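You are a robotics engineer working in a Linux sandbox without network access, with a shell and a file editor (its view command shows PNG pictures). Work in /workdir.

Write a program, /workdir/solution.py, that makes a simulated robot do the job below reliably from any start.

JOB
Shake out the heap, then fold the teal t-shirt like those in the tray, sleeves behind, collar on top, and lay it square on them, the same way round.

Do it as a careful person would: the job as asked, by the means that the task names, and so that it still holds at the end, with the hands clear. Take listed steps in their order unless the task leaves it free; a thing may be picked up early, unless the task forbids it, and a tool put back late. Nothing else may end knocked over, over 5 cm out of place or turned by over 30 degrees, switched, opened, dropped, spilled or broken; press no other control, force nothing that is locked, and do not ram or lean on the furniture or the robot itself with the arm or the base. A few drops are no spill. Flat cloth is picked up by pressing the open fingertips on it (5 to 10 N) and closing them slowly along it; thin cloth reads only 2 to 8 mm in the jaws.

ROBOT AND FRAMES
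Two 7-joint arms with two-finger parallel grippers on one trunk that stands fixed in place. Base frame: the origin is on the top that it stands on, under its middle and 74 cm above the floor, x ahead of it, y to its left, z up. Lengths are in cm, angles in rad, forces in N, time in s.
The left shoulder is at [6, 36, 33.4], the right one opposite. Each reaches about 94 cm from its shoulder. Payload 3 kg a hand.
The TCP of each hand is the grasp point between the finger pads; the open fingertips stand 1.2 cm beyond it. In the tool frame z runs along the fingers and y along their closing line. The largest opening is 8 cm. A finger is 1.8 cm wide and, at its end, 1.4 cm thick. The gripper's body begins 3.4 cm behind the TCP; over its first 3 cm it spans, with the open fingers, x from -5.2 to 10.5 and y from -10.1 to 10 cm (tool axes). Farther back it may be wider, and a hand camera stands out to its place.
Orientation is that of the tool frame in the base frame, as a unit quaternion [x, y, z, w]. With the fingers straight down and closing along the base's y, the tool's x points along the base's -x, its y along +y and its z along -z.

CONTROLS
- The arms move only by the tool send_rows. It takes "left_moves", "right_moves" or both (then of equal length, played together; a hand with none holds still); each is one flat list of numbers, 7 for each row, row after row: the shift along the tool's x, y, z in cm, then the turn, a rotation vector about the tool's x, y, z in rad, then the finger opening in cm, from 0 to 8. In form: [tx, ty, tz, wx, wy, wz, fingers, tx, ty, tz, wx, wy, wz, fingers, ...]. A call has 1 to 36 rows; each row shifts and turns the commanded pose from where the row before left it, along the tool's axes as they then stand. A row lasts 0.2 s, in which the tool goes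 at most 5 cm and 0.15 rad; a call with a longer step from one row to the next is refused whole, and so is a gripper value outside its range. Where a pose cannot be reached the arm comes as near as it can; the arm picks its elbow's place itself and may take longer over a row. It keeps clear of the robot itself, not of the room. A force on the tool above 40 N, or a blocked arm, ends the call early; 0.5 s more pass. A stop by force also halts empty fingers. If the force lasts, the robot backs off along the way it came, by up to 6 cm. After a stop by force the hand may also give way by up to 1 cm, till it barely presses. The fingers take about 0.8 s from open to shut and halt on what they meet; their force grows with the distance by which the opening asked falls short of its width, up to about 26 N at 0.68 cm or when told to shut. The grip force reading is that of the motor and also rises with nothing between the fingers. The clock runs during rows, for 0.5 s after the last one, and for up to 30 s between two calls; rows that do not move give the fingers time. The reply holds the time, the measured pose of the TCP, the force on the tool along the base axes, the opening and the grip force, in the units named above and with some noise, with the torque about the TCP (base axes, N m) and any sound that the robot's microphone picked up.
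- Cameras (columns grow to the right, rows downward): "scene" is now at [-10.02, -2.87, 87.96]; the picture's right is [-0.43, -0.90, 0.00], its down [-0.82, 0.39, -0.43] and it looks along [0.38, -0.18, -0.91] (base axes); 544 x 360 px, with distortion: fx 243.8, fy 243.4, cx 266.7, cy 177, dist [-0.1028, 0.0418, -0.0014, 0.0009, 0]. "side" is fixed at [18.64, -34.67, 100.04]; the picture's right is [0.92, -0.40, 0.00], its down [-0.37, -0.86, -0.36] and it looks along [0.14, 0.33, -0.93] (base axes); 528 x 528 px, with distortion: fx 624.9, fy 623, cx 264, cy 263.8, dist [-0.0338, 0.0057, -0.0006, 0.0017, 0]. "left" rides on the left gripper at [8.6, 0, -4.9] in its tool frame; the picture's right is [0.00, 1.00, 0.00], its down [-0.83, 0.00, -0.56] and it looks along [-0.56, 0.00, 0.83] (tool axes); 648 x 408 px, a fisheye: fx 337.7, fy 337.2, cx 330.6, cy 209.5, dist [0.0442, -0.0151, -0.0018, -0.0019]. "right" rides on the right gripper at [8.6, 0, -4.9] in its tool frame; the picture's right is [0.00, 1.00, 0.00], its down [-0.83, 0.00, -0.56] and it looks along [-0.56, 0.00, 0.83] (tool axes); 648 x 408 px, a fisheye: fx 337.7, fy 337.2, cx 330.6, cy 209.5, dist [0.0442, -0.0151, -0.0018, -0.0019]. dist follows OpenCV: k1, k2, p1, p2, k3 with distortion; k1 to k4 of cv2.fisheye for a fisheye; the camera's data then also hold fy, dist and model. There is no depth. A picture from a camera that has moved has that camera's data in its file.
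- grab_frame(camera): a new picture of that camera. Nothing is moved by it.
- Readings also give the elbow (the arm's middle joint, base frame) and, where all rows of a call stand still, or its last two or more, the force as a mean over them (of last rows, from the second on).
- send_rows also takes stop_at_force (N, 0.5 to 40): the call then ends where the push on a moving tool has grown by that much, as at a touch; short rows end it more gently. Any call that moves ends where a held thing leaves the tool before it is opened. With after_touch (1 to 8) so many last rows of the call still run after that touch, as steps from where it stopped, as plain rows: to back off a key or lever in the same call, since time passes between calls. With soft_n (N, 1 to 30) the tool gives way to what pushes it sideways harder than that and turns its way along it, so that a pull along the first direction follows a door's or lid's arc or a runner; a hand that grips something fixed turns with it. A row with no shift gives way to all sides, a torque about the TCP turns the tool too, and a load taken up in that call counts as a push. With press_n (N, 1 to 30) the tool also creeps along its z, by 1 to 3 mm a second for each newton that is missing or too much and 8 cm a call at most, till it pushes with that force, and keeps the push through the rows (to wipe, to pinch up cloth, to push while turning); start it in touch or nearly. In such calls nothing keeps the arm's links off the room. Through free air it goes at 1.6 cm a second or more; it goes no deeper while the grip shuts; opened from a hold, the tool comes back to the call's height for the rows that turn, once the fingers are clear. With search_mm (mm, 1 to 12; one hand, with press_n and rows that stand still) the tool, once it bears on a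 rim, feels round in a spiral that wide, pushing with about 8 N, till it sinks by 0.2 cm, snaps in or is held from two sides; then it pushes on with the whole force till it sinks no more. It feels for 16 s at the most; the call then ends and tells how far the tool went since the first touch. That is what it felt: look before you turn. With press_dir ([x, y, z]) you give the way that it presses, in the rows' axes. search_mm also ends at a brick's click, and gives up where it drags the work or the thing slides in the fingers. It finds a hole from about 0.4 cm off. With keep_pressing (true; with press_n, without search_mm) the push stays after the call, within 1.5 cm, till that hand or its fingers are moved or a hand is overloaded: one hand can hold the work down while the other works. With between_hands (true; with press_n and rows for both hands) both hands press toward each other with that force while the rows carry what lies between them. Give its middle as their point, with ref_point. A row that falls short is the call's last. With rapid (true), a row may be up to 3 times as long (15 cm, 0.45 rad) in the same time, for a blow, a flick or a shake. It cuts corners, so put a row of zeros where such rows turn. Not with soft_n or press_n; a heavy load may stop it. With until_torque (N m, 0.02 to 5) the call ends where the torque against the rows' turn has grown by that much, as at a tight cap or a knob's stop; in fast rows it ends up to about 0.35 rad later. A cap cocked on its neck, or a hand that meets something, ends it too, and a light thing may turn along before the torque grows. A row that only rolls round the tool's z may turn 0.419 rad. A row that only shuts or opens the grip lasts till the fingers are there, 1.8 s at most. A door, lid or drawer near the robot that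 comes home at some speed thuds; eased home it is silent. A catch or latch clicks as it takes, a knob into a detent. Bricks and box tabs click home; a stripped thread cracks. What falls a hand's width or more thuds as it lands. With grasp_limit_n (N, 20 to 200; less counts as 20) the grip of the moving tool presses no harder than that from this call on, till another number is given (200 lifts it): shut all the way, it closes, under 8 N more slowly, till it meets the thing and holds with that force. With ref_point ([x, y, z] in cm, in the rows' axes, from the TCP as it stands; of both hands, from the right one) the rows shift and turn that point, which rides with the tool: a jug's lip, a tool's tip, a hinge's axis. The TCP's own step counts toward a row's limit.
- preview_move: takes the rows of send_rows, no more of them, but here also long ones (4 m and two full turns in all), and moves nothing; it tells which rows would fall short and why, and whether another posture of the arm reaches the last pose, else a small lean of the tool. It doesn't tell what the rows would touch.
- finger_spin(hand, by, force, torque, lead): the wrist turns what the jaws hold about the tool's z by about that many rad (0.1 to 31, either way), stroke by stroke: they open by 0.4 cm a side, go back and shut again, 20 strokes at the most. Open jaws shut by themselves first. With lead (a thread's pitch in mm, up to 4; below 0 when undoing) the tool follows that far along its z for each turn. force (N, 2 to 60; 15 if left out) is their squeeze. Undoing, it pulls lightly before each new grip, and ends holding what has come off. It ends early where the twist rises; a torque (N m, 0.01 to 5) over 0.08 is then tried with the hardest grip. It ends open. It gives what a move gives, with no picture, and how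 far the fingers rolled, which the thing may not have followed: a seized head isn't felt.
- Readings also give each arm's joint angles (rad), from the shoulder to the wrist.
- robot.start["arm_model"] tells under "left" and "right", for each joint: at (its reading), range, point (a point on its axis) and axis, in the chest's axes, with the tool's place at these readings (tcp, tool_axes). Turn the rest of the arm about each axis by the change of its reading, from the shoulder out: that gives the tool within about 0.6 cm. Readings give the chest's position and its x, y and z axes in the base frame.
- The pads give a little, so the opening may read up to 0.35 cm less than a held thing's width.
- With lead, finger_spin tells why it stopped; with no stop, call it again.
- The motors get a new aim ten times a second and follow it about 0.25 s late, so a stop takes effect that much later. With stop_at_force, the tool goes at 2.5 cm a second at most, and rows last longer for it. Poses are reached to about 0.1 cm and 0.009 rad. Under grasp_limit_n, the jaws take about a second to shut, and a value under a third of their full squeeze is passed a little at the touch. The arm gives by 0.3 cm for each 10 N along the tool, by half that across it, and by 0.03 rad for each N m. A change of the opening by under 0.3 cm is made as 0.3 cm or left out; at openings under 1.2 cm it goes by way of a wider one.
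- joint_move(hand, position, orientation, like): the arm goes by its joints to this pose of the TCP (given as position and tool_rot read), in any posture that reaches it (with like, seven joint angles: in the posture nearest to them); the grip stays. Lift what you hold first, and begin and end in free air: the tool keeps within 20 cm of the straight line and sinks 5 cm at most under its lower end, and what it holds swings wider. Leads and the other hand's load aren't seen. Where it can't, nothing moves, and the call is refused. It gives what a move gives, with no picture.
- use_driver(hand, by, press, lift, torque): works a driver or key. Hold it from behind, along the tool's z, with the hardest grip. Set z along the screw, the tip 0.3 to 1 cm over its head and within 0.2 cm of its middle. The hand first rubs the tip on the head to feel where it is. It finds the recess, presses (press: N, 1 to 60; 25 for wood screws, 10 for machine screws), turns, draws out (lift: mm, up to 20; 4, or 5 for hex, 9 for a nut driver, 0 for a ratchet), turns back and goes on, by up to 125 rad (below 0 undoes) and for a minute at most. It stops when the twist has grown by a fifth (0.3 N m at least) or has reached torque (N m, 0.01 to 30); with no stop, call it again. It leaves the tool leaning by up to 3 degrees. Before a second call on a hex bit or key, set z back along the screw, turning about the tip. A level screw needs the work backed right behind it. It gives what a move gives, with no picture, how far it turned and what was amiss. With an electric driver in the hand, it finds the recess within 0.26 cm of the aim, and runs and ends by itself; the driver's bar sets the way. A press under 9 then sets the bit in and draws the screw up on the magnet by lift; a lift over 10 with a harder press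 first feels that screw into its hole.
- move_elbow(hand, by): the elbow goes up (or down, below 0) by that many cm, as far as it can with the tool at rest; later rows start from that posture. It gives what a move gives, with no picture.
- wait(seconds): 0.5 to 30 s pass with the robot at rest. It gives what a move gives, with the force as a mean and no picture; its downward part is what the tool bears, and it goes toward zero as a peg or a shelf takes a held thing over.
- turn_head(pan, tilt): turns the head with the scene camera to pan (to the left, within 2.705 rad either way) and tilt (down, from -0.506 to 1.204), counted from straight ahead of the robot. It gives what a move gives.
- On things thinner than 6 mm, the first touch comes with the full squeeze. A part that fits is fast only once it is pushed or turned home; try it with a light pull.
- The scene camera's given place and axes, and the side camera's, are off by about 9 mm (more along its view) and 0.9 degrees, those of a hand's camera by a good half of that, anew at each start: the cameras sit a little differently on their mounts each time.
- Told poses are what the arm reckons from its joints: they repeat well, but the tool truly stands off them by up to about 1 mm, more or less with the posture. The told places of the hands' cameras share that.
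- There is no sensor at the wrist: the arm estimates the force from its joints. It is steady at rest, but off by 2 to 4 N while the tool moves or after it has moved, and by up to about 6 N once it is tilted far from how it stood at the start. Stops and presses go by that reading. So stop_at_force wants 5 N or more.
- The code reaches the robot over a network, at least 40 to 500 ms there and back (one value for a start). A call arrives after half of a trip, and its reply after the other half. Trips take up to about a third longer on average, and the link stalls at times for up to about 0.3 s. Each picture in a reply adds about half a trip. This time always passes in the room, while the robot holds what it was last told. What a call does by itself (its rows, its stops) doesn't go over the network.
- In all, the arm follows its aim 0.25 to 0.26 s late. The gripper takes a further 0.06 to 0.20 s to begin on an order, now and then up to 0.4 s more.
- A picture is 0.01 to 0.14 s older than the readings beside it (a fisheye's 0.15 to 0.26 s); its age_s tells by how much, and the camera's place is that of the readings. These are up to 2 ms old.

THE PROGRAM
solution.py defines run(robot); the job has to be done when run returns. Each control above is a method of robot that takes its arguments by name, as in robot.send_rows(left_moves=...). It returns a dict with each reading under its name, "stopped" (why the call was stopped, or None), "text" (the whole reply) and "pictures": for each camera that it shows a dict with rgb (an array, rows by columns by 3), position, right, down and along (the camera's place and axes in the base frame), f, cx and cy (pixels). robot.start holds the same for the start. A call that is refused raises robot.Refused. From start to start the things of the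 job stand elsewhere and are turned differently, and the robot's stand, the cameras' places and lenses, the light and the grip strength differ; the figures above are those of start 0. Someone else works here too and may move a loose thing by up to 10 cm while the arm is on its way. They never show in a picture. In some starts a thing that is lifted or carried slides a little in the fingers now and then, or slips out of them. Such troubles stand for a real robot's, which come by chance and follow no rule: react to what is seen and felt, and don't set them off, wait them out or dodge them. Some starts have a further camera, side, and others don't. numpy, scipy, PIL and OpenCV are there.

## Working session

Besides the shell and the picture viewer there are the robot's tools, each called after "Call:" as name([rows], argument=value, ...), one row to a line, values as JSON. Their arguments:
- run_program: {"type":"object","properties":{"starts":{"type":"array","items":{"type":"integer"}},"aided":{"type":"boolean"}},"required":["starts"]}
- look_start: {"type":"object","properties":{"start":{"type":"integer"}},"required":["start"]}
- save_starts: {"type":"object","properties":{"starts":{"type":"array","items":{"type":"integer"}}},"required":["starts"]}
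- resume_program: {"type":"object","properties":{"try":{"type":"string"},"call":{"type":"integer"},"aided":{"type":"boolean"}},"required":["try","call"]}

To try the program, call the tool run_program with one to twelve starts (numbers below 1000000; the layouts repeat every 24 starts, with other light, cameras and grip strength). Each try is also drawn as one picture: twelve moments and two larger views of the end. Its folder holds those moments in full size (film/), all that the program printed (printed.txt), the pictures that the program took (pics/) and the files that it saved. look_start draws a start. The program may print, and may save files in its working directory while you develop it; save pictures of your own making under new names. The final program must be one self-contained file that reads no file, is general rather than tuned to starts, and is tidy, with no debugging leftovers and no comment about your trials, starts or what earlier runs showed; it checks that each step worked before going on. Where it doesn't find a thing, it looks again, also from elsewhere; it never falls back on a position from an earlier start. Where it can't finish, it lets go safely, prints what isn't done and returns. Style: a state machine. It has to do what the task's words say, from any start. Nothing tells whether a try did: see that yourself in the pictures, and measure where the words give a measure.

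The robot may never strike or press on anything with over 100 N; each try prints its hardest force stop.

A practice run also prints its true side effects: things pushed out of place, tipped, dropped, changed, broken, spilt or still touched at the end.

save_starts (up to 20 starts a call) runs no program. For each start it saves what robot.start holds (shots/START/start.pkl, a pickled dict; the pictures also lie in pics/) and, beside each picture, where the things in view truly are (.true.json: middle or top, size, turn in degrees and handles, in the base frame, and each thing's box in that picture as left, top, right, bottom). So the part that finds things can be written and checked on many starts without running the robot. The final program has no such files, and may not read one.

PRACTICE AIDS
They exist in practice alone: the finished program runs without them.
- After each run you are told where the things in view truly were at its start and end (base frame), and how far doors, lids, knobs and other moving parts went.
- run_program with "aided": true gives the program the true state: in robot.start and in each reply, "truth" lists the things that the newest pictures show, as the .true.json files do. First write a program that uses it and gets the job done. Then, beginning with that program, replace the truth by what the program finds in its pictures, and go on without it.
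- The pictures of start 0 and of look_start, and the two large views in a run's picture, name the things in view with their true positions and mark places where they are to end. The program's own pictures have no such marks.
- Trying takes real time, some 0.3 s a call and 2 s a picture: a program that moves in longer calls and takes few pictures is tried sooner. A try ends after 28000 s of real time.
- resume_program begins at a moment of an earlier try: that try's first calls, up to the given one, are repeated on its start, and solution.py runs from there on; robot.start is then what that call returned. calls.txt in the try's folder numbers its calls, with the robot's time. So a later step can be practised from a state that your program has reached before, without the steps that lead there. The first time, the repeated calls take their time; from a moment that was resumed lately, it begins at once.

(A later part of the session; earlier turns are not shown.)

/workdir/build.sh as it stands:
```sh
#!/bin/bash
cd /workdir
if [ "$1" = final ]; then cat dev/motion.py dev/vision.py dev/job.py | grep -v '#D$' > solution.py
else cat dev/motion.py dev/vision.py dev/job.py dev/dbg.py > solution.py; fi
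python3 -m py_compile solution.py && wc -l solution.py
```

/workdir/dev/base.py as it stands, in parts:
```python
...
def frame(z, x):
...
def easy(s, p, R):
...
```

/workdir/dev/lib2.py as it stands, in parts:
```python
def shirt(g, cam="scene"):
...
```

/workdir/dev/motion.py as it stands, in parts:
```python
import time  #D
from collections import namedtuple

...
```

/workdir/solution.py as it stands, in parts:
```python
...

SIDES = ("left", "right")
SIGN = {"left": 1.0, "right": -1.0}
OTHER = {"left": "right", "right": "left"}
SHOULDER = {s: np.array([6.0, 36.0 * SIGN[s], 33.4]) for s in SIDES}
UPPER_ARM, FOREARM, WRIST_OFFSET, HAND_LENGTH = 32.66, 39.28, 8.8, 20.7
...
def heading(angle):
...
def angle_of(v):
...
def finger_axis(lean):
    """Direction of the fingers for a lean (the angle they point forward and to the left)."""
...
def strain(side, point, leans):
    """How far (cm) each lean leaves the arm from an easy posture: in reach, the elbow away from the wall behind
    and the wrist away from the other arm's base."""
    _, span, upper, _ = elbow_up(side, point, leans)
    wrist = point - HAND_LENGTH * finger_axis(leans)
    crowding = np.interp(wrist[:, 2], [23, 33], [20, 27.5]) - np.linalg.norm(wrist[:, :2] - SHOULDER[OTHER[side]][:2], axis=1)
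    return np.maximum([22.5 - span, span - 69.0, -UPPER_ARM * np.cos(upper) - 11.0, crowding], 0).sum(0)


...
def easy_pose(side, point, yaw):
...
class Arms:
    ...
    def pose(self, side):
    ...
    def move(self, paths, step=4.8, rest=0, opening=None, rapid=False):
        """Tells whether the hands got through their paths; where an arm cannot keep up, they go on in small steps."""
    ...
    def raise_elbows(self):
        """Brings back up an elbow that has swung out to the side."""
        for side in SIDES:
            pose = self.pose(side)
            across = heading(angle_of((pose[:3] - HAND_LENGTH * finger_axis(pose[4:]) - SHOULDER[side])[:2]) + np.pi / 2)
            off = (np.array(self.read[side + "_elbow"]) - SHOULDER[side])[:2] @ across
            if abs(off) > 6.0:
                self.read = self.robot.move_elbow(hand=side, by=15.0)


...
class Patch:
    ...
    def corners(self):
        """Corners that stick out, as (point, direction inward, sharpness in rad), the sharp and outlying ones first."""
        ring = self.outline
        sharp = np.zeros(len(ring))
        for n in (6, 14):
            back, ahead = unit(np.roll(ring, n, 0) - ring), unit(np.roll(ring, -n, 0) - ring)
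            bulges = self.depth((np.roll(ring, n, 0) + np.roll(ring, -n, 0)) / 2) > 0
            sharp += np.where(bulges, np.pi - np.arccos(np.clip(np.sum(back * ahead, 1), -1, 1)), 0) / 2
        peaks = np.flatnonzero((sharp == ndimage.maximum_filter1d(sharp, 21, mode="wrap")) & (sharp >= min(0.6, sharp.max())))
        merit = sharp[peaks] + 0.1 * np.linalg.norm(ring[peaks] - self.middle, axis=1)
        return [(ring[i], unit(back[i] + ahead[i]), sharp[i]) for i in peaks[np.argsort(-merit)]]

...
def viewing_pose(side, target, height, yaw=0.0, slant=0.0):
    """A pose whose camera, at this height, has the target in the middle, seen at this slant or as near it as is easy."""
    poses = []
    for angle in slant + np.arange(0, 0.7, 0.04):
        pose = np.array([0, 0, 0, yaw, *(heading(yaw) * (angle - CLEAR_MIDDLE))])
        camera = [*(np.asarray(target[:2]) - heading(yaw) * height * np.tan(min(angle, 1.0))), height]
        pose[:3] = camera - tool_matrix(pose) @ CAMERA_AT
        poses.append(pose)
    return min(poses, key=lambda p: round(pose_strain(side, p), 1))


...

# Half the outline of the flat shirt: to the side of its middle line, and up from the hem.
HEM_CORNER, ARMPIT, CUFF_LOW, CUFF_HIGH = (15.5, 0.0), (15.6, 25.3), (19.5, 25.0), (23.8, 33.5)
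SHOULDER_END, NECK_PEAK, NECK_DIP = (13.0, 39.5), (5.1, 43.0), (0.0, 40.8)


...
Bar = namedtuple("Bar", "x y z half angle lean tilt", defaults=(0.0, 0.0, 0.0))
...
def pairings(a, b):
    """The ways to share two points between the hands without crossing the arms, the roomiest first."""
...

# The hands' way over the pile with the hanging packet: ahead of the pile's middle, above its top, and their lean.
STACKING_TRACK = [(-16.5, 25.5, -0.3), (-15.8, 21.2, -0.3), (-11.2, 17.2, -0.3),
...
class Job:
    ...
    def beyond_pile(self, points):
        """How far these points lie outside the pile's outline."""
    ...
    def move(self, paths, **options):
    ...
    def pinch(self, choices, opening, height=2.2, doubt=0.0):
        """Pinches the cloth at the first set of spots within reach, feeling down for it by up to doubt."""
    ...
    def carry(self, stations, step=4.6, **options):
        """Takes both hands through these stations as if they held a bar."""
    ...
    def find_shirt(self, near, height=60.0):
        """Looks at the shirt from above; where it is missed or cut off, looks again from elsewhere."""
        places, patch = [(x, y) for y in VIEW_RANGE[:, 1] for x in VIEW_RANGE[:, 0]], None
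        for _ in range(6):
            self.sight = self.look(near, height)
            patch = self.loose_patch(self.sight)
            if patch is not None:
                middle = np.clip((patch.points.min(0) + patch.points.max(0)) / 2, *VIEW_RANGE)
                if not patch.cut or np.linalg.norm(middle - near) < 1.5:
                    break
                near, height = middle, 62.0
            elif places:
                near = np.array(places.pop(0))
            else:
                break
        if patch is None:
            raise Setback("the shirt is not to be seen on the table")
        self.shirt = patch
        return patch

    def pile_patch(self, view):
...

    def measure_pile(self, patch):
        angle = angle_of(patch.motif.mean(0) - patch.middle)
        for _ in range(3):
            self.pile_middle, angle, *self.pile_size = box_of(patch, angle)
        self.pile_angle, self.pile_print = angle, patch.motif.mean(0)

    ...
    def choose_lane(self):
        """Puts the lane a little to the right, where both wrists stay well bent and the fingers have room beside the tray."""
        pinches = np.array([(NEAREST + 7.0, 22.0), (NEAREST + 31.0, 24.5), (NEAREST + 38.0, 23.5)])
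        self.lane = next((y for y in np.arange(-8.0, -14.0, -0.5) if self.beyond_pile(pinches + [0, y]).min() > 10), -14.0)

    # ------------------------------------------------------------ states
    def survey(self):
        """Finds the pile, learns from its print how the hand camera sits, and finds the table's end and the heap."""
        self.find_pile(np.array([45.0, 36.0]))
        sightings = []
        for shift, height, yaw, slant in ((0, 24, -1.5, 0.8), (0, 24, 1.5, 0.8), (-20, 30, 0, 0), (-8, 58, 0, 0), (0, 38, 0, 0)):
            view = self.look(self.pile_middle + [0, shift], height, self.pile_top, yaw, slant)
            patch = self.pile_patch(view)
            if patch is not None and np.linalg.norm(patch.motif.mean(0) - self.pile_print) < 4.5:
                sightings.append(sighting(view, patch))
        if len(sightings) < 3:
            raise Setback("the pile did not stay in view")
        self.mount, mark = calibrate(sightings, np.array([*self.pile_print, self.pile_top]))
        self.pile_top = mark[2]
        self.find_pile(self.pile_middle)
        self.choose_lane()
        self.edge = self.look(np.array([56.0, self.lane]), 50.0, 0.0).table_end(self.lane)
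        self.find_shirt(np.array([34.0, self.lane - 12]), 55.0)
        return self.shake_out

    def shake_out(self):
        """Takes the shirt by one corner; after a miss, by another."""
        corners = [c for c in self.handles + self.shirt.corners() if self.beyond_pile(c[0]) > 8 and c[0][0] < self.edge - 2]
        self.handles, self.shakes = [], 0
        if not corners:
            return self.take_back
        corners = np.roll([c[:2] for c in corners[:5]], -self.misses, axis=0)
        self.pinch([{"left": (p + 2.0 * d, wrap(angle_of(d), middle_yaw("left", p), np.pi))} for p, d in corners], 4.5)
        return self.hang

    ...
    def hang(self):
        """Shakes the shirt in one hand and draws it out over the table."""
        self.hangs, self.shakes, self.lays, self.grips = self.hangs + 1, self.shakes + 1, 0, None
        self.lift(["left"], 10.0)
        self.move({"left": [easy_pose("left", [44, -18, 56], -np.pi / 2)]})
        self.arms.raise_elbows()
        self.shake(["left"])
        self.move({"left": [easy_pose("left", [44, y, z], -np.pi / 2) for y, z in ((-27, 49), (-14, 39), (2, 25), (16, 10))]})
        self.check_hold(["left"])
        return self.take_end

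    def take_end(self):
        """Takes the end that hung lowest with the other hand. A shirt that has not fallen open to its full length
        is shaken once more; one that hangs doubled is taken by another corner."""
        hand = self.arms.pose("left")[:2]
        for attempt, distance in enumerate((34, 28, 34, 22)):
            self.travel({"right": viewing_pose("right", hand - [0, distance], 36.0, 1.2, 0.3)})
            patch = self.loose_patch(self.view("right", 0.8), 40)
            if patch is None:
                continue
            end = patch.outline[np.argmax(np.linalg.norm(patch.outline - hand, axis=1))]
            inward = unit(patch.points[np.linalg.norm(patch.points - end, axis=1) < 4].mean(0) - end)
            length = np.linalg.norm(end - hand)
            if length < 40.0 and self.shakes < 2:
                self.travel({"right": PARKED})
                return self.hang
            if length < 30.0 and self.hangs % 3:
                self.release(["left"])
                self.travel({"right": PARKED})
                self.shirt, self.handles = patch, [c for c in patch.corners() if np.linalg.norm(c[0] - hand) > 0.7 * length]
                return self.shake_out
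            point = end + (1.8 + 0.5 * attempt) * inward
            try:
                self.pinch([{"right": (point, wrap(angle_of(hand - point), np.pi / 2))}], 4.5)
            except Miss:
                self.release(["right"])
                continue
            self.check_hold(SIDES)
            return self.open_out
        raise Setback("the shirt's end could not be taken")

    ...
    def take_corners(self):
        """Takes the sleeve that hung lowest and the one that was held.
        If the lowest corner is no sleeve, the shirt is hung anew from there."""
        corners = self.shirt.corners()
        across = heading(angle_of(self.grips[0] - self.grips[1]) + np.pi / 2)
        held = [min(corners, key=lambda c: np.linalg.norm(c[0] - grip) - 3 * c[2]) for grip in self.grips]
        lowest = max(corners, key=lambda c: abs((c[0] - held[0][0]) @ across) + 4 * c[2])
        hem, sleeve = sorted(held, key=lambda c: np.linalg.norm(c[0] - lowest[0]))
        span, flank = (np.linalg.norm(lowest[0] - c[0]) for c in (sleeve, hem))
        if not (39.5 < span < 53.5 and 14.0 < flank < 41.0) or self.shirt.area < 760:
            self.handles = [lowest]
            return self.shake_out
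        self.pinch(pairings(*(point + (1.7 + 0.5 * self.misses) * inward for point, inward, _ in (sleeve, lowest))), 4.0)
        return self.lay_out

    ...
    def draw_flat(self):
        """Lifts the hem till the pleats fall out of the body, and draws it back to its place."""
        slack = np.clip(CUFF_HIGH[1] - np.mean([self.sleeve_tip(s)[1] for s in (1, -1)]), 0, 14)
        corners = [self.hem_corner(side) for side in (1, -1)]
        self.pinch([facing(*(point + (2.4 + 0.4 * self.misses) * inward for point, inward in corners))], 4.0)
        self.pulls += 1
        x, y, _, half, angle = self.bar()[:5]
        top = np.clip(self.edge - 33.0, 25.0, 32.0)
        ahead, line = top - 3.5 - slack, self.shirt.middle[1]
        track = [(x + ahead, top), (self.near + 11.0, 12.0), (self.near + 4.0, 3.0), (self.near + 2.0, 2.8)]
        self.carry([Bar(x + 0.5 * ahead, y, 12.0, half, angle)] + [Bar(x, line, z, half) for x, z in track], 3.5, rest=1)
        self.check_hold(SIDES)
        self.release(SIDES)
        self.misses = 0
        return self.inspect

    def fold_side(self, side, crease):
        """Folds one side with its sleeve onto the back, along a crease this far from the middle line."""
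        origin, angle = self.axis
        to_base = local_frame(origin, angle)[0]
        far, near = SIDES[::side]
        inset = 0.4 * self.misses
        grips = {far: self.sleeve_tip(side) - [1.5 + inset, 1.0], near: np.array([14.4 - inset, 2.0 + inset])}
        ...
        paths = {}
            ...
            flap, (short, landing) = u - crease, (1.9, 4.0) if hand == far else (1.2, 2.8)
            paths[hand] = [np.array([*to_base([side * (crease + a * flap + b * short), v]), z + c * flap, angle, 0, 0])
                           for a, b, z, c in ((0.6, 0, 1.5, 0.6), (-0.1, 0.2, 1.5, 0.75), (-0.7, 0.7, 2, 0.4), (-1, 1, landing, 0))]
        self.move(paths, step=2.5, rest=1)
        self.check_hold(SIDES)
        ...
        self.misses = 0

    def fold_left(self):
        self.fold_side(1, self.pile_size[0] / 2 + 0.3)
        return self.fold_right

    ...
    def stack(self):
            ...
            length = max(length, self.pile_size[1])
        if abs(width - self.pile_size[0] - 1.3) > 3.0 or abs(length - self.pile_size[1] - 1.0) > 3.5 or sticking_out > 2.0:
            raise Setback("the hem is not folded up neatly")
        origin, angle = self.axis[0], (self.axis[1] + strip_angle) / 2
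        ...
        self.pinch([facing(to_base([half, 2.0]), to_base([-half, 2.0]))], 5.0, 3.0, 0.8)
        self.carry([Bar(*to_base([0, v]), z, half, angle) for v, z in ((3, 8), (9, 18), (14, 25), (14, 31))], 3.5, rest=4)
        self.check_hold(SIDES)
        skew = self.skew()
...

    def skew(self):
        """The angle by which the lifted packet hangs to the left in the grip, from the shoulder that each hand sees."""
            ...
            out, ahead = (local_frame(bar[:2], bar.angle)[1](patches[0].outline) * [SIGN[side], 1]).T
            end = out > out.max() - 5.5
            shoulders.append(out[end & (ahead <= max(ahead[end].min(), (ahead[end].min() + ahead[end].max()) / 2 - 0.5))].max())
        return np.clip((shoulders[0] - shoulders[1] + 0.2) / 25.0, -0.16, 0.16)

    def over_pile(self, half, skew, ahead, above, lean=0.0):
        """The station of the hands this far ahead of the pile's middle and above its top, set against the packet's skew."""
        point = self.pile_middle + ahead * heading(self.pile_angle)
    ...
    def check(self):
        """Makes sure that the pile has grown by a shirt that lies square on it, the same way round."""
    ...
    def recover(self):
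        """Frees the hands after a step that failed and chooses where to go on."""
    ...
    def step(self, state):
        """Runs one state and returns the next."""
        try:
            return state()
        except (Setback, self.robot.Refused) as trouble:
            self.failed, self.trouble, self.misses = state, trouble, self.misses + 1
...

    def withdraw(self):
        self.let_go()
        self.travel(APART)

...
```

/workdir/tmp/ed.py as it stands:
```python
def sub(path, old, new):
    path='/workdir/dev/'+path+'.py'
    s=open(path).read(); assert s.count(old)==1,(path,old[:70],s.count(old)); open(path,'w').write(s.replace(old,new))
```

```bash
cd /workdir/tmp && cat > p2.py <<'E'
from ed import sub
sub('motion', 'import time  #D\n', '''"""Shakes out a t-shirt, lays it back up, folds it like those in the tray and lays it on them.

The states, in their usual order (see Job):
    survey, shake_out, hang, take_end, open_out, inspect, take_corners, lay_out, inspect, draw_flat, inspect,
    fold_left, fold_right, fold_hem, stack, check.
A state that fails leads to recover. Lengths are in cm and angles in rad, in the base frame.
"""
import time  #D
''')
sub('motion', '''SIDES = ("left", "right")
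''', '''# ---------------------------------------------------------------- the arms

SIDES = ("left", "right")
''')
sub('motion', """    crowding = np.interp(wrist[:, 2], [23, 33], [20, 27.5]) - np.linalg.norm(wrist[:, :2] - SHOULDER[OTHER[side]][:2], axis=1)
""", """    room = np.linalg.norm(wrist[:, :2] - SHOULDER[OTHER[side]][:2], axis=1)
    crowding = np.interp(wrist[:, 2], [23, 33], [20, 27.5]) - room
""")
sub('motion', """            across = heading(angle_of((pose[:3] - HAND_LENGTH * finger_axis(pose[4:]) - SHOULDER[side])[:2]) + np.pi / 2)
""", """            wrist = pose[:3] - HAND_LENGTH * finger_axis(pose[4:])
            across = heading(angle_of(wrist - SHOULDER[side]) + np.pi / 2)
""")
sub('vision', """        peaks = np.flatnonzero((sharp == ndimage.maximum_filter1d(sharp, 21, mode="wrap")) & (sharp >= min(0.6, sharp.max())))
""", """        sharpest = ndimage.maximum_filter1d(sharp, 21, mode="wrap")
        peaks = np.flatnonzero((sharp == sharpest) & (sharp >= min(0.6, sharp.max())))
""")
sub('vision', "A pose whose camera, at this height, has the target in the middle, seen at this slant or as near it as is easy.",
 "A pose whose camera, at this height, looks at the target at this slant, or as near to it as is easy.")
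sub('vision', """# Half the outline of the flat shirt: to the side of its middle line, and up from the hem.
HEM_CORNER, ARMPIT, CUFF_LOW, CUFF_HIGH = (15.5, 0.0), (15.6, 25.3), (19.5, 25.0), (23.8, 33.5)
SHOULDER_END, NECK_PEAK, NECK_DIP = (13.0, 39.5), (5.1, 43.0), (0.0, 40.8)
""", """# Points of the flat shirt's outline: to the side of its middle line, and up from the hem.
HEM_CORNER, SLEEVE_TIP, NECK_PEAK, NECK_DIP = (15.5, 0.0), (23.8, 33.5), (5.1, 43.0), (0.0, 40.8)
""")
sub('job', "CUFF_HIGH[1]", "SLEEVE_TIP[1]")
sub('job', "Puts the lane a little to the right, where both wrists stay well bent and the fingers have room beside the tray.",
 "Puts the lane a little to the right, where the wrists stay bent and the fingers have room beside the tray.")
sub('job', """        self.lane = next((y for y in np.arange(-8.0, -14.0, -0.5) if self.beyond_pile(pinches + [0, y]).min() > 10), -14.0)
""", """        lanes = [y for y in np.arange(-8.0, -14.0, -0.5) if self.beyond_pile(pinches + [0, y]).min() > 10]
        self.lane = max(lanes, default=-14.0)
""")
sub('job', """        for shift, height, yaw, slant in ((0, 24, -1.5, 0.8), (0, 24, 1.5, 0.8), (-20, 30, 0, 0), (-8, 58, 0, 0), (0, 38, 0, 0)):
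""", """        for shift, height, yaw, slant in CALIBRATION_VIEWS:
""")
sub('job', """# The hands' way over the pile""", """# Looks at the pile: how far to its left the camera aims, and the camera's height, yaw and slant.
CALIBRATION_VIEWS = [(0, 24, -1.5, 0.8), (0, 24, 1.5, 0.8), (-20, 30, 0, 0), (-8, 58, 0, 0), (0, 38, 0, 0)]

# The hands' way over the pile""")
sub('job', """        corners = [c for c in self.handles + self.shirt.corners() if self.beyond_pile(c[0]) > 8 and c[0][0] < self.edge - 2]
""", """        corners = [c for c in self.handles + self.shirt.corners()
                   if self.beyond_pile(c[0]) > 8 and c[0][0] < self.edge - 2]
""")
sub('job', """        self.move({"left": [easy_pose("left", [44, y, z], -np.pi / 2) for y, z in ((-27, 49), (-14, 39), (2, 25), (16, 10))]})
""", """        track = [(-27, 49), (-14, 39), (2, 25), (16, 10)]
        self.move({"left": [easy_pose("left", [44, y, z], -np.pi / 2) for y, z in track]})
""")
sub('job', """                self.shirt, self.handles = patch, [c for c in patch.corners() if np.linalg.norm(c[0] - hand) > 0.7 * length]
""", """                self.shirt = patch
                self.handles = [c for c in patch.corners() if np.linalg.norm(c[0] - hand) > 0.7 * length]
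""")
sub('job', """        self.pinch(pairings(*(point + (1.7 + 0.5 * self.misses) * inward for point, inward, _ in (sleeve, lowest))), 4.0)
""", """        inset = 1.7 + 0.5 * self.misses
        self.pinch(pairings(*(point + inset * inward for point, inward, _ in (sleeve, lowest))), 4.0)
""")
sub('job', """        self.carry([Bar(x + 0.5 * ahead, y, 12.0, half, angle)] + [Bar(x, line, z, half) for x, z in track], 3.5, rest=1)
""", """        start = Bar(x + 0.5 * ahead, y, 12.0, half, angle)
        self.carry([start] + [Bar(x, line, z, half) for x, z in track], 3.5, rest=1)
""")
sub('job', """            paths[hand] = [np.array([*to_base([side * (crease + a * flap + b * short), v]), z + c * flap, angle, 0, 0])
                           for a, b, z, c in ((0.6, 0, 1.5, 0.6), (-0.1, 0.2, 1.5, 0.75), (-0.7, 0.7, 2, 0.4), (-1, 1, landing, 0))]
""", """            arc = [(0.6 * flap, 1.5 + 0.6 * flap), (0.2 * short - 0.1 * flap, 1.5 + 0.75 * flap),
                   (0.7 * (short - flap), 2.0 + 0.4 * flap), (short - flap, landing)]
            paths[hand] = [np.array([*to_base([side * (crease + out), v]), z, angle, 0, 0]) for out, z in arc]
""")
sub('job', """        if abs(width - self.pile_size[0] - 1.3) > 3.0 or abs(length - self.pile_size[1] - 1.0) > 3.5 or sticking_out > 2.0:
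""", """        wider, longer = np.subtract([width, length], self.pile_size)
        if abs(wider - 1.3) > 3.0 or abs(longer - 1.0) > 3.5 or sticking_out > 2.0:
""")
sub('job', """        self.carry([Bar(*to_base([0, v]), z, half, angle) for v, z in ((3, 8), (9, 18), (14, 25), (14, 31))], 3.5, rest=4)
""", """        track = [(3, 8), (9, 18), (14, 25), (14, 31)]
        self.carry([Bar(*to_base([0, v]), z, half, angle) for v, z in track], 3.5, rest=4)
""")
sub('job', """            end = out > out.max() - 5.5
            shoulders.append(out[end & (ahead <= max(ahead[end].min(), (ahead[end].min() + ahead[end].max()) / 2 - 0.5))].max())
""", """            flank = out > out.max() - 5.5
            first, last = ahead[flank].min(), ahead[flank].max()
            shoulders.append(out[flank & (ahead <= max(first, (first + last) / 2 - 0.5))].max())
""")
sub('job', "The station of the hands this far ahead of the pile's middle and above its top, set against the packet's skew.",
 "The hands' station this far ahead of the pile's middle and above its top, set against the packet's skew.")
sub('job', '''        """Runs one state and returns the next."""''', '''        """Runs one state and returns the next. A ValueError comes of a view that shows too little to be measured."""''')
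sub('job', "except (Setback, self.robot.Refused) as trouble:", "except (Setback, ValueError, self.robot.Refused) as trouble:")
sub('job', """    def fold_left(self):
""", '''    def fold_left(self):
        """Folds the left side in, along the line that the pile's width gives."""
''')
sub('job', """    def withdraw(self):
""", '''    def withdraw(self):
        """Ends with the hands open and clear of everything."""
''')
sub('job', """    def measure_pile(self, patch):
""", '''    def measure_pile(self, patch):
        """Takes the pile's place and size from its patch; the print lies toward the collar."""
''')
E
python3 p2.py && cd .. && ./build.sh final && awk 'length>120{print FILENAME": "FNR": "length}' solution.py; cat tmp/mock.py | head -40; cp solution.py old/final_057.py
```

```text
1119 solution.py
import sys,os,inspect,pickle,time
sys.path.insert(0,'/workdir/tmp')
from stage import *
from scipy.spatial.transform import Rotation as R
os.chdir('/tmp'); 
if os.path.exists('log.txt'): os.remove('log.txt')
G={}; exec(open('/workdir/solution.py').read(),G)
G['CLEAR_ROWS']=0.76; G['TIME_LIMIT']=330
def P(run,n,st=3): return load(glob.glob(f'/workdir/runs/{run:03d}_start{st}/pics/{n:03d}_*.png')[0])
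HALF=[f for f in sorted(glob.glob('/workdir/runs/024_start6/pics/*left.png'))][-4]
class Robot:
    class Refused(Exception): pass
    def __init__(s):
        s.start=pickle.load(open('/workdir/shots/3/start.pkl','rb')); s.r=dict(s.start); s.r['stopped']=None; s.r['text']=''; s.n=0
    def send_rows(s,**k):
        for side in ('left','right'):
            if side+'_moves' in k:
                rows=np.reshape(k[side+'_moves'],(-1,7)); assert len(rows)<=36
                p=np.array(s.r[side+'_position']); q=R.from_quat(s.r[side+'_tool_rot']); f=3 if k.get('rapid') else 1
                if k.get('stop_at_force'): rows=rows[:5]
                for r in rows:
                    assert np.linalg.norm(r[:3])<=5*f and np.linalg.norm(r[3:6])<=.15*f and 0<=r[6]<=8,r
                    p=p+q.apply(r[:3]); q=q*R.from_rotvec(r[3:6])
                s.r[side+'_position']=p.tolist(); s.r[side+'_tool_rot']=q.as_quat().tolist(); s.r[side+'_finger_gap']=max(r[6],.4); n=len(rows)
        s.r['clock']=round(s.r['clock']+.2*n+.7,1)
        return dict(s.r)
    def preview_move(s,**k):
        assert all(len(v)<=36*7 for v in k.values())
        return {'text':'every row is in reach'}
    def joint_move(s,hand,position,orientation,like):
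        s.r[hand+'_position']=position; s.r[hand+'_tool_rot']=orientation; s.r['clock']=round(s.r['clock']+3,1); return dict(s.r)
    def move_elbow(s,**k): return dict(s.r)
    def wait(s,**k): return dict(s.r)
    def grab_frame(s,camera):
        st=[f.function for f in inspect.stack()]
        if 'find_pile' in st or 'check' in st or ('survey' in st and 'find_shirt' not in st): c=P(9,3)
        elif 'survey' in st: c=P(9,7)
        elif 'shake_out' in st: c=P(9,19)
        elif 'inspect' in st: s.n+=1; c=[P(25,60,5),P(27,90,5),P(27,103,5)][min(s.n-1,2)]
        elif 'fold_right' in st: c=load(HALF)
```

```bash
cd /workdir && ./build.sh && python3 tmp/mock.py 2>&1 | tail -8 | cut -c1-300; ./build.sh final; cmp solution.py old/final_057.py; sed -n 1,30p solution.py
```

```text
1170 solution.py
[pinched] t=307.5 real=2 L [24.52, -18.57, 2.2, 0.04, 0.0, 0.0] gap=0.4 F=[0.0, 0.0, 0.0] E=[19.0, 26.0, 62.0] R [57.73, -19.66, 2.2, 0.04, 0.0, 0.0] gap=0.4 F=[0.0, 0.0, 0.0] E=[-4.0, -33.0, 64.0]
[STATE fold_hem] t=315.0 real=3 L [23.95, -5.97, 15.0, 0.05, 0.0, 0.0] gap=3.0 F=[0.0, 0.0, 0.0] E=[19.0, 26.0, 62.0] R [56.96, -2.58, 16.2, 0.05, 0.0, 0.0] gap=3.0 F=[0.0, 0.0, 0.0] E=[-4.0, -33.0, 64.0]
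measure [21.6, -6.3] 0.0 width 19.61 length 43.45 out 0.23
[pinched] t=333.2 real=3 L [23.76, 1.62, 2.6, -1.57, 0.0, -0.3] gap=0.4 F=[0.0, 0.0, 0.0] E=[19.0, 26.0, 62.0] R [23.84, -14.2, 2.6, 1.58, 0.0, -0.05] gap=0.4 F=[0.0, 0.0, 0.0] E=[-4.0, -33.0, 64.0]
[landed] t=341.1 real=3 L [57.26, 1.77, 5.6, -1.57, -0.4, -0.15] gap=0.4 F=[0.0, 0.0, 0.0] E=[19.0, 26.0, 62.0] R [57.33, -14.04, 5.6, 1.58, -0.4, 0.1] gap=0.4 F=[0.0, 0.0, 0.0] E=[-4.0, -33.0, 64.0]
[STATE withdraw] t=344.8 real=3 L [58.36, 1.78, 17.8, -1.57, -0.4, -0.15] gap=3.5 F=[0.0, 0.0, 0.0] E=[19.0, 26.0, 62.0] R [58.43, -14.04, 17.8, 1.58, -0.4, 0.1] gap=3.5 F=[0.0, 0.0, 0.0] E=[-4.0, -33.0, 64.0]

2.6518211364746094
1119 solution.py
"""Shakes out a t-shirt, lays it back up, folds it like those in the tray and lays it on them.

The states, in their usual order (see Job):
    survey, shake_out, hang, take_end, open_out, inspect, take_corners, lay_out, inspect, draw_flat, inspect,
    fold_left, fold_right, fold_hem, stack, check.
A state that fails leads to recover. Lengths are in cm and angles in rad, in the base frame.
"""
from collections import namedtuple

import numpy as np
import cv2
from scipy import ndimage
from scipy.optimize import least_squares
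from scipy.spatial.transform import Rotation

# ---------------------------------------------------------------- the arms

SIDES = ("left", "right")
SIGN = {"left": 1.0, "right": -1.0}
OTHER = {"left": "right", "right": "left"}
SHOULDER = {s: np.array([6.0, 36.0 * SIGN[s], 33.4]) for s in SIDES}
UPPER_ARM, FOREARM, WRIST_OFFSET, HAND_LENGTH = 32.66, 39.28, 8.8, 20.7
UPPER_ARM_CRANK, FOREARM_CRANK = 0.255, 0.212      # angles between these links and their joints' axes
WRISTS_APART = 22.0                                # nearer than this, the arms swing their elbows out
LEANS = np.mgrid[-1.2:1.21:0.05, -1.2:1.21:0.05].reshape(2, -1).T
LEANS = LEANS[np.hypot(*LEANS.T) < 1.25]


class Setback(Exception):
    """A step did not work out."""
```

Call:
run_program(starts=[192,193,194,195,196,197,198,199,200,201,202,203])

```text
start 192: the program ran to its end; ended at 312 s after 162 calls; force stops 3, the hardest at 40 N; side effects: none; picture: runs/057_start192/film.png
truly, at the start (base frame, cm): teal t-shirt middle [24.9, -18.8, 3.2], its own corners (two of the hem, then the upper outer ends) [[32.8, -19.4, 0.1], [25.5, -19.2, 0.1], [21.3, -8.3, 0.1], [29.2, -27.2, 0.1]], the middle of its top edge [16.9, -15.4, 0.5], 21% lying open
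truly, at the end (base frame, cm): teal t-shirt middle [42.1, 39.6, 5.9], its own corners (two of the hem, then the upper outer ends) [[29.9, 36.0, 5.3], [33.1, 47.4, 5.4], [39.7, 35.3, 6.7], [40.7, 44.2, 5.6]], the middle of its top edge [31.4, 42.8, 4.7], 26% lying open; folded teal t-shirt middle [40.9, 39.8, 3.5], turned 77.0 degrees; folded teal t-shirt middle [39.9, 39.9, 1.4], turned 75.0 degrees; t-shirt tray middle [40.3, 39.4, 1.2], turned 76.0 degrees

start 193: the program ran to its end; ended at 472 s after 243 calls; force stops 0; side effects: none; picture: runs/057_start193/film.png
truly, at the start (base frame, cm): teal t-shirt middle [21.2, -19.4, 3.2], its own corners (two of the hem, then the upper outer ends) [[29.1, -18.9, 0.1], [21.9, -19.8, 0.1], [16.2, -9.6, 0.1], [26.8, -27.1, 0.1]], the middle of its top edge [12.8, -17.2, 0.5], 21% lying open
truly, at the end (base frame, cm): teal t-shirt middle [46.0, 39.4, 6.0], its own corners (two of the hem, then the upper outer ends) [[38.9, 31.7, 4.9], [35.1, 40.8, 4.9], [44.5, 33.2, 7.1], [43.7, 43.4, 6.1]], the middle of its top edge [35.3, 35.2, 4.7], 26% lying open; folded teal t-shirt middle [44.3, 39.1, 3.5], turned 104.0 degrees; folded teal t-shirt middle [43.3, 37.8, 1.4], turned 102.0 degrees; t-shirt tray middle [43.9, 38.5, 1.2], turned 103.0 degrees

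start 194: the program ran to its end; ended at 336 s after 160 calls; force stops 2, the hardest at 40 N; side effects: none; picture: runs/057_start194/film.png
truly, at the start (base frame, cm): teal t-shirt middle [33.4, -32.6, 3.2], its own corners (two of the hem, then the upper outer ends) [[40.8, -35.4, 0.1], [33.8, -33.2, 0.1], [32.8, -21.6, 0.1], [35.3, -41.9, 0.1]], the middle of its top edge [26.6, -27.2, 0.5], 21% lying open
truly, at the end (base frame, cm): teal t-shirt middle [47.3, 35.3, 5.9], its own corners (two of the hem, then the upper outer ends) [[36.1, 29.7, 4.9], [37.8, 44.3, 4.9], [44.7, 31.8, 7.3], [43.9, 38.6, 5.5]], the middle of its top edge [36.2, 34.3, 4.7], 29% lying open; folded teal t-shirt middle [47.0, 35.5, 3.5], turned 85.0 degrees; folded teal t-shirt middle [46.0, 35.7, 1.4], turned 82.0 degrees; t-shirt tray middle [46.4, 35.1, 1.2], turned 84.0 degrees

start 195: the program ran to its end; ended at 325 s after 158 calls; force stops 0; side effects: none; picture: runs/057_start195/film.png
truly, at the start (base frame, cm): teal t-shirt middle [23.1, -18.0, 3.2], its own corners (two of the hem, then the upper outer ends) [[31.0, -18.6, 0.1], [23.7, -18.4, 0.1], [19.6, -7.5, 0.1], [27.4, -26.4, 0.1]], the middle of its top edge [15.1, -14.6, 0.5], 20% lying open
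truly, at the end (base frame, cm): teal t-shirt middle [42.3, 38.4, 5.8], its own corners (two of the hem, then the upper outer ends) [[31.3, 35.4, 5.2], [33.4, 45.5, 5.2], [38.3, 35.5, 5.8], [39.7, 43.3, 5.5]], the middle of its top edge [31.6, 41.5, 4.7], 28% lying open; folded teal t-shirt middle [42.5, 38.6, 3.5], turned 77.0 degrees; folded teal t-shirt middle [41.5, 38.7, 1.4], turned 75.0 degrees; t-shirt tray middle [41.8, 38.3, 1.2], turned 76.0 degrees

start 196: the program ran to its end; ended at 369 s after 166 calls; force stops 1, the hardest at 40 N; side effects: none; picture: runs/057_start196/film.png
truly, at the start (base frame, cm): teal t-shirt middle [35.5, -21.8, 3.2], its own corners (two of the hem, then the upper outer ends) [[43.4, -21.2, 0.1], [36.2, -22.2, 0.1], [30.3, -12.1, 0.1], [41.2, -29.4, 0.1]], the middle of its top edge [27.1, -19.8, 0.5], 20% lying open
truly, at the end (base frame, cm): teal t-shirt middle [51.9, 41.4, 6.0], its own corners (two of the hem, then the upper outer ends) [[42.7, 34.8, 5.1], [44.1, 46.4, 6.3], [49.9, 37.1, 6.5], [49.8, 45.3, 5.6]], the middle of its top edge [40.8, 40.3, 4.7], 27% lying open; folded teal t-shirt middle [50.2, 41.4, 3.5], turned 91.0 degrees; folded teal t-shirt middle [49.2, 41.0, 1.4], turned 88.0 degrees; t-shirt tray middle [49.7, 40.9, 1.2], turned 90.0 degrees

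start 197: the program ran to its end; ended at 388 s after 193 calls; force stops 0; side effects: none; picture: runs/057_start197/film.png
truly, at the start (base frame, cm): teal t-shirt middle [27.4, -26.2, 3.2], its own corners (two of the hem, then the upper outer ends) [[35.3, -26.9, 0.1], [28.0, -26.6, 0.1], [23.9, -15.7, 0.1], [31.7, -34.6, 0.1]], the middle of its top edge [19.4, -22.7, 0.5], 20% lying open
truly, at the end (base frame, cm): teal t-shirt middle [42.5, 39.4, 6.0], its own corners (two of the hem, then the upper outer ends) [[33.2, 31.7, 5.1], [33.5, 43.4, 6.5], [40.0, 36.3, 5.6], [40.0, 45.0, 5.5]], the middle of its top edge [31.5, 39.2, 4.7], 26% lying open; folded teal t-shirt middle [41.0, 39.7, 3.5], turned 94.0 degrees; folded teal t-shirt middle [39.8, 39.1, 1.4], turned 91.0 degrees; t-shirt tray middle [40.5, 39.2, 1.2], turned 92.0 degrees

start 198: the program ran to its end; ended at 311 s after 164 calls; force stops 0; side effects: none; picture: runs/057_start198/film.png
truly, at the start (base frame, cm): teal t-shirt middle [33.2, -32.2, 3.2], its own corners (two of the hem, then the upper outer ends) [[40.8, -29.9, 0.1], [34.0, -32.4, 0.1], [26.1, -23.8, 0.1], [40.4, -38.3, 0.1]], the middle of its top edge [24.5, -31.9, 0.5], 20% lying open
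truly, at the end (base frame, cm): teal t-shirt middle [49.2, 35.8, 5.9], its own corners (two of the hem, then the upper outer ends) [[38.5, 31.1, 5.5], [37.2, 38.0, 5.3], [48.6, 31.6, 6.3], [46.7, 40.9, 5.5]], the middle of its top edge [39.2, 32.8, 5.6], 26% lying open; folded teal t-shirt middle [47.6, 35.8, 3.5], turned 96.0 degrees; folded teal t-shirt middle [46.5, 35.0, 1.4], turned 93.0 degrees; t-shirt tray middle [47.2, 35.3, 1.2], turned 95.0 degrees

start 199: the program ran to its end; ended at 302 s after 167 calls; force stops 3, the hardest at 40 N; side effects: none; picture: runs/057_start199/film.png
truly, at the start (base frame, cm): teal t-shirt middle [30.0, -22.2, 3.2], its own corners (two of the hem, then the upper outer ends) [[37.7, -24.0, 0.1], [30.5, -22.7, 0.1], [28.0, -11.4, 0.1], [33.1, -31.1, 0.1]], the middle of its top edge [22.5, -17.6, 0.5], 21% lying open; folded teal t-shirt middle [47.2, 33.8, 3.5], turned 109.0 degrees
truly, at the end (base frame, cm): teal t-shirt middle [49.6, 34.2, 6.0], its own corners (two of the hem, then the upper outer ends) [[40.7, 25.1, 5.8], [37.1, 34.3, 5.8], [51.1, 29.6, 6.4], [47.2, 38.1, 5.4]], the middle of its top edge [40.0, 29.6, 5.5], 25% lying open; folded teal t-shirt middle [47.2, 33.8, 3.5], turned 109.0 degrees; folded teal t-shirt middle [46.3, 32.8, 1.4], turned 106.0 degrees; t-shirt tray middle [46.8, 33.2, 1.2], turned 107.0 degrees

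start 200: the program ran to its end; ended at 302 s after 158 calls; force stops 0; side effects: none; picture: runs/057_start200/film.png
truly, at the start (base frame, cm): teal t-shirt middle [26.6, -29.3, 3.2], its own corners (two of the hem, then the upper outer ends) [[34.5, -28.5, 0.1], [27.3, -29.7, 0.1], [21.2, -19.7, 0.1], [32.5, -36.8, 0.1]], the middle of its top edge [18.2, -27.5, 0.5], 20% lying open
truly, at the end (base frame, cm): teal t-shirt middle [43.3, 39.5, 6.0], its own corners (two of the hem, then the upper outer ends) [[33.9, 31.3, 5.8], [33.3, 44.0, 5.0], [41.6, 35.0, 6.8], [38.5, 42.8, 5.8]], the middle of its top edge [32.6, 39.6, 4.7], 27% lying open; folded teal t-shirt middle [42.9, 39.7, 3.5], turned 91.0 degrees; folded teal t-shirt middle [41.9, 39.4, 1.4], turned 88.0 degrees; t-shirt tray middle [42.4, 39.3, 1.2], turned 89.0 degrees

start 201: the program ran to its end; ended at 348 s after 158 calls; force stops 0; side effects: none; picture: runs/057_start201/film.png
truly, at the start (base frame, cm): teal t-shirt middle [29.5, -26.5, 3.2], its own corners (two of the hem, then the upper outer ends) [[37.4, -27.3, 0.1], [30.2, -26.9, 0.1], [26.3, -15.9, 0.1], [33.7, -35.0, 0.1]], the middle of its top edge [21.6, -22.8, 0.5], 20% lying open
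truly, at the end (base frame, cm): teal t-shirt middle [41.5, 38.8, 5.8], its own corners (two of the hem, then the upper outer ends) [[32.6, 30.2, 6.0], [29.9, 41.1, 5.3], [40.9, 34.0, 6.8], [37.5, 42.5, 5.6]], the middle of its top edge [30.9, 36.1, 5.1], 28% lying open; folded teal t-shirt middle [41.3, 39.0, 3.5], turned 100.0 degrees; folded teal t-shirt middle [40.2, 37.8, 1.4], turned 98.0 degrees; t-shirt tray middle [40.8, 38.5, 1.2], turned 99.0 degrees

start 202: the program ran to its end; ended at 331 s after 159 calls; force stops 0; side effects: none; picture: runs/057_start202/film.png
truly, at the start (base frame, cm): teal t-shirt middle [29.0, -28.7, 3.2], its own corners (two of the hem, then the upper outer ends) [[36.7, -30.6, 0.1], [29.6, -29.2, 0.1], [27.3, -17.8, 0.1], [32.0, -37.7, 0.1]], the middle of its top edge [21.7, -24.0, 0.5], 20% lying open
truly, at the end (base frame, cm): teal t-shirt middle [45.2, 40.5, 5.9], its own corners (two of the hem, then the upper outer ends) [[35.1, 31.6, 5.6], [33.1, 45.5, 5.0], [45.0, 34.5, 6.9], [43.5, 44.4, 5.4]], the middle of its top edge [35.1, 37.6, 5.1], 27% lying open; folded teal t-shirt middle [43.6, 40.3, 3.5], turned 97.0 degrees; folded teal t-shirt middle [42.4, 39.4, 1.4], turned 95.0 degrees; t-shirt tray middle [43.1, 39.8, 1.2], turned 96.0 degrees

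start 203: the program ran to its end; ended at 320 s after 164 calls; force stops 0; side effects: none; picture: runs/057_start203/film.png
truly, at the start (base frame, cm): teal t-shirt middle [28.3, -22.7, 3.2], its own corners (two of the hem, then the upper outer ends) [[36.0, -24.6, 0.1], [28.9, -23.2, 0.1], [26.5, -11.8, 0.1], [31.3, -31.7, 0.1]], the middle of its top edge [21.0, -18.0, 0.5], 21% lying open
truly, at the end (base frame, cm): teal t-shirt middle [49.6, 33.1, 6.0], its own corners (two of the hem, then the upper outer ends) [[37.8, 29.4, 7.0], [38.8, 40.5, 5.7], [48.4, 28.5, 5.9], [50.4, 39.2, 5.4]], the middle of its top edge [39.0, 33.6, 6.0], 25% lying open; folded teal t-shirt middle [48.0, 33.7, 3.5], turned 83.0 degrees; folded teal t-shirt middle [47.0, 34.1, 1.4], turned 80.0 degrees; t-shirt tray middle [47.4, 33.3, 1.2], turned 82.0 degrees
```

```bash
cd /workdir && cmp solution.py old/final_057.py; for s in 192 193 194 195 196 197 198 199 200 201 202 203; do echo "$s: $(cat runs/057_start$s/printed.txt | head -3)"; done; cat tmp/strips.py; cat tmp/top.py; cat tmp/stage.py; ls runs/057_start192/pics | tail -8
```

```text
192: 
193: 
194: 
195: 
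196: 
197: 
198: 
199: 
200: 
201: 
202: 
203: 
import sys
from stage import *
# strips.py RUN starts : the strip and the packet on the table
run=int(sys.argv[1]); ims=[]
for s in sys.argv[2:]:
    P=pics(run,s,'left'); C=[load(f) for f in P]
    a=[c for c in C if abs(c['position'][2]-56)<.3 and c['position'][1]<10]; b=[c for c in C if abs(c['position'][2]-38)<.3 and c['position'][1]<10]
    if not b: continue
    y=b[0]['position'][1]; o=[]
    for c in (a[1],b[0]):
        im=ortho(c,1.5,18,69,y-12.5,y+12.5,8.4).astype(np.float32); t=im[...,1]>1.2*im[...,0]
        o.append(np.clip((im/np.median(im[t][:,1]))**1.8*135,0,255).astype(np.uint8))
    o=np.hstack(o); cv2.putText(o,s,(4,16),0,.55,(255,255,0),2); ims.append(o)
sheet(ims,4)
import sys,re,json
from stage import *
# top.py RUN starts... : the last straight-down look at the pile, redrawn in the pile's frame with its true outline
run=int(sys.argv[1]); ims=[]
def arrs(l): return [json.loads(x) for x in re.findall(r'\[[^\]\[]*\]',l)]
G=lib('motion','vision','dbg')
for s in sys.argv[2:]:
    L=open(f'/workdir/runs/{run:03d}_start{s}/log.txt').read().split('\n')
    c=arrs([l for l in L if l.startswith('calibrate')][0]); mount=np.array(c[0]+[a/57.3 for a in c[1]])
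    p=[l for l in L if l.startswith('pile')][-1]; mid=np.array(arrs(p)[0]); pa=np.radians(float(p.split(']')[1].split()[0]))
    C=[load(f) for f in pics(run,s,'left')]; cam=[k for k in C if abs(k['position'][2]-42)<.5 and np.linalg.norm(np.array(k['position'][:2])-mid)<8]
    if not cam: continue
    cam=cam[-1]; k=11; U,V=np.meshgrid(np.arange(-15,15,1/k),np.arange(-16,16,1/k))
    px=G['project'](cam,np.dstack([G['local_frame'](mid,pa)[0](np.stack([U,V],-1)),np.full_like(U,6.0)]),mount).astype(np.float32)
    im=cv2.remap(cam['rgb'],px[...,0],px[...,1],cv2.INTER_CUBIC).astype(np.float32); im=np.clip((im/np.median(im[...,1]))**1.4*125,0,255).astype(np.uint8)
    cv2.rectangle(im,(int((15-9.45)*k),int((16-11.45-.2)*k)),(int((15+9.45)*k),int((16+11.45-.2)*k)),(255,255,0),1); cv2.putText(im,s,(4,16),0,.6,(255,255,0),2); ims.append(im)
sheet(ims,4)
import sys,glob
from geo import *
def gam(im):
    g=np.log(0.5)/np.log(np.clip(np.median(im[im>0])/255,0.1,0.9)); return (255*(im/255.)**min(g,1)).astype(np.uint8)
def tile(f,tag='',res=5.4,box=(12,68,-40,35)):
    c=load(f); o=gam(ortho(c,0.3,*box,res)); cv2.putText(o,tag,(4,16),0,.55,(255,255,0),2); return o
def sheet(ims,cols=4,out='/workdir/tmp/o.png'):
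    ims=list(ims)
    while len(ims)%cols: ims.append(np.zeros_like(ims[0]))
    save(out,np.vstack([np.hstack(ims[i:i+cols]) for i in range(0,len(ims),cols)]))
def pics(run,start,cam): return [f for f in sorted(glob.glob(f'/workdir/runs/{run:03d}_start{start}/pics/*_{cam}.png')) if '/000_' not in f]
def lib(*names):
    G={}
    exec('\n'.join(open(f'/workdir/dev/{n}.py').read() for n in names),G); return G
class Draw:
    def __init__(s,view,box=(8,72,-42,40),k=1.0):
        s.k=k; s.box=box; r=np.clip(view.rgb*130,0,255).astype(np.uint8); r[view.unseen]//=2
        a=[int((box[0]-4)*5),int((box[1]-4)*5),int((box[2]+56)*5),int((box[3]+56)*5)]
        s.im=cv2.resize(np.ascontiguousarray(r[a[0]:a[1],a[2]:a[3]][::-1,::-1]),None,fx=k,fy=k,interpolation=cv2.INTER_CUBIC)
    def px(s,p): return (int(round(((s.box[3]-p[1])*5-.5)*s.k-.5)),int(round(((s.box[1]-p[0])*5-.5)*s.k-.5)))
    def dots(s,P,c,r=1):
        for p in np.atleast_2d(P): cv2.circle(s.im,s.px(p),r,c,-1 if r<3 else 1)
    def text(s,t,row=0): cv2.putText(s.im,t,(3,14+15*row),0,.45,(255,255,0),1,cv2.LINE_AA)
175_right.json
175_right.png
183_left.json
183_left.png
192_left.json
192_left.png
195_left.json
195_left.png
```

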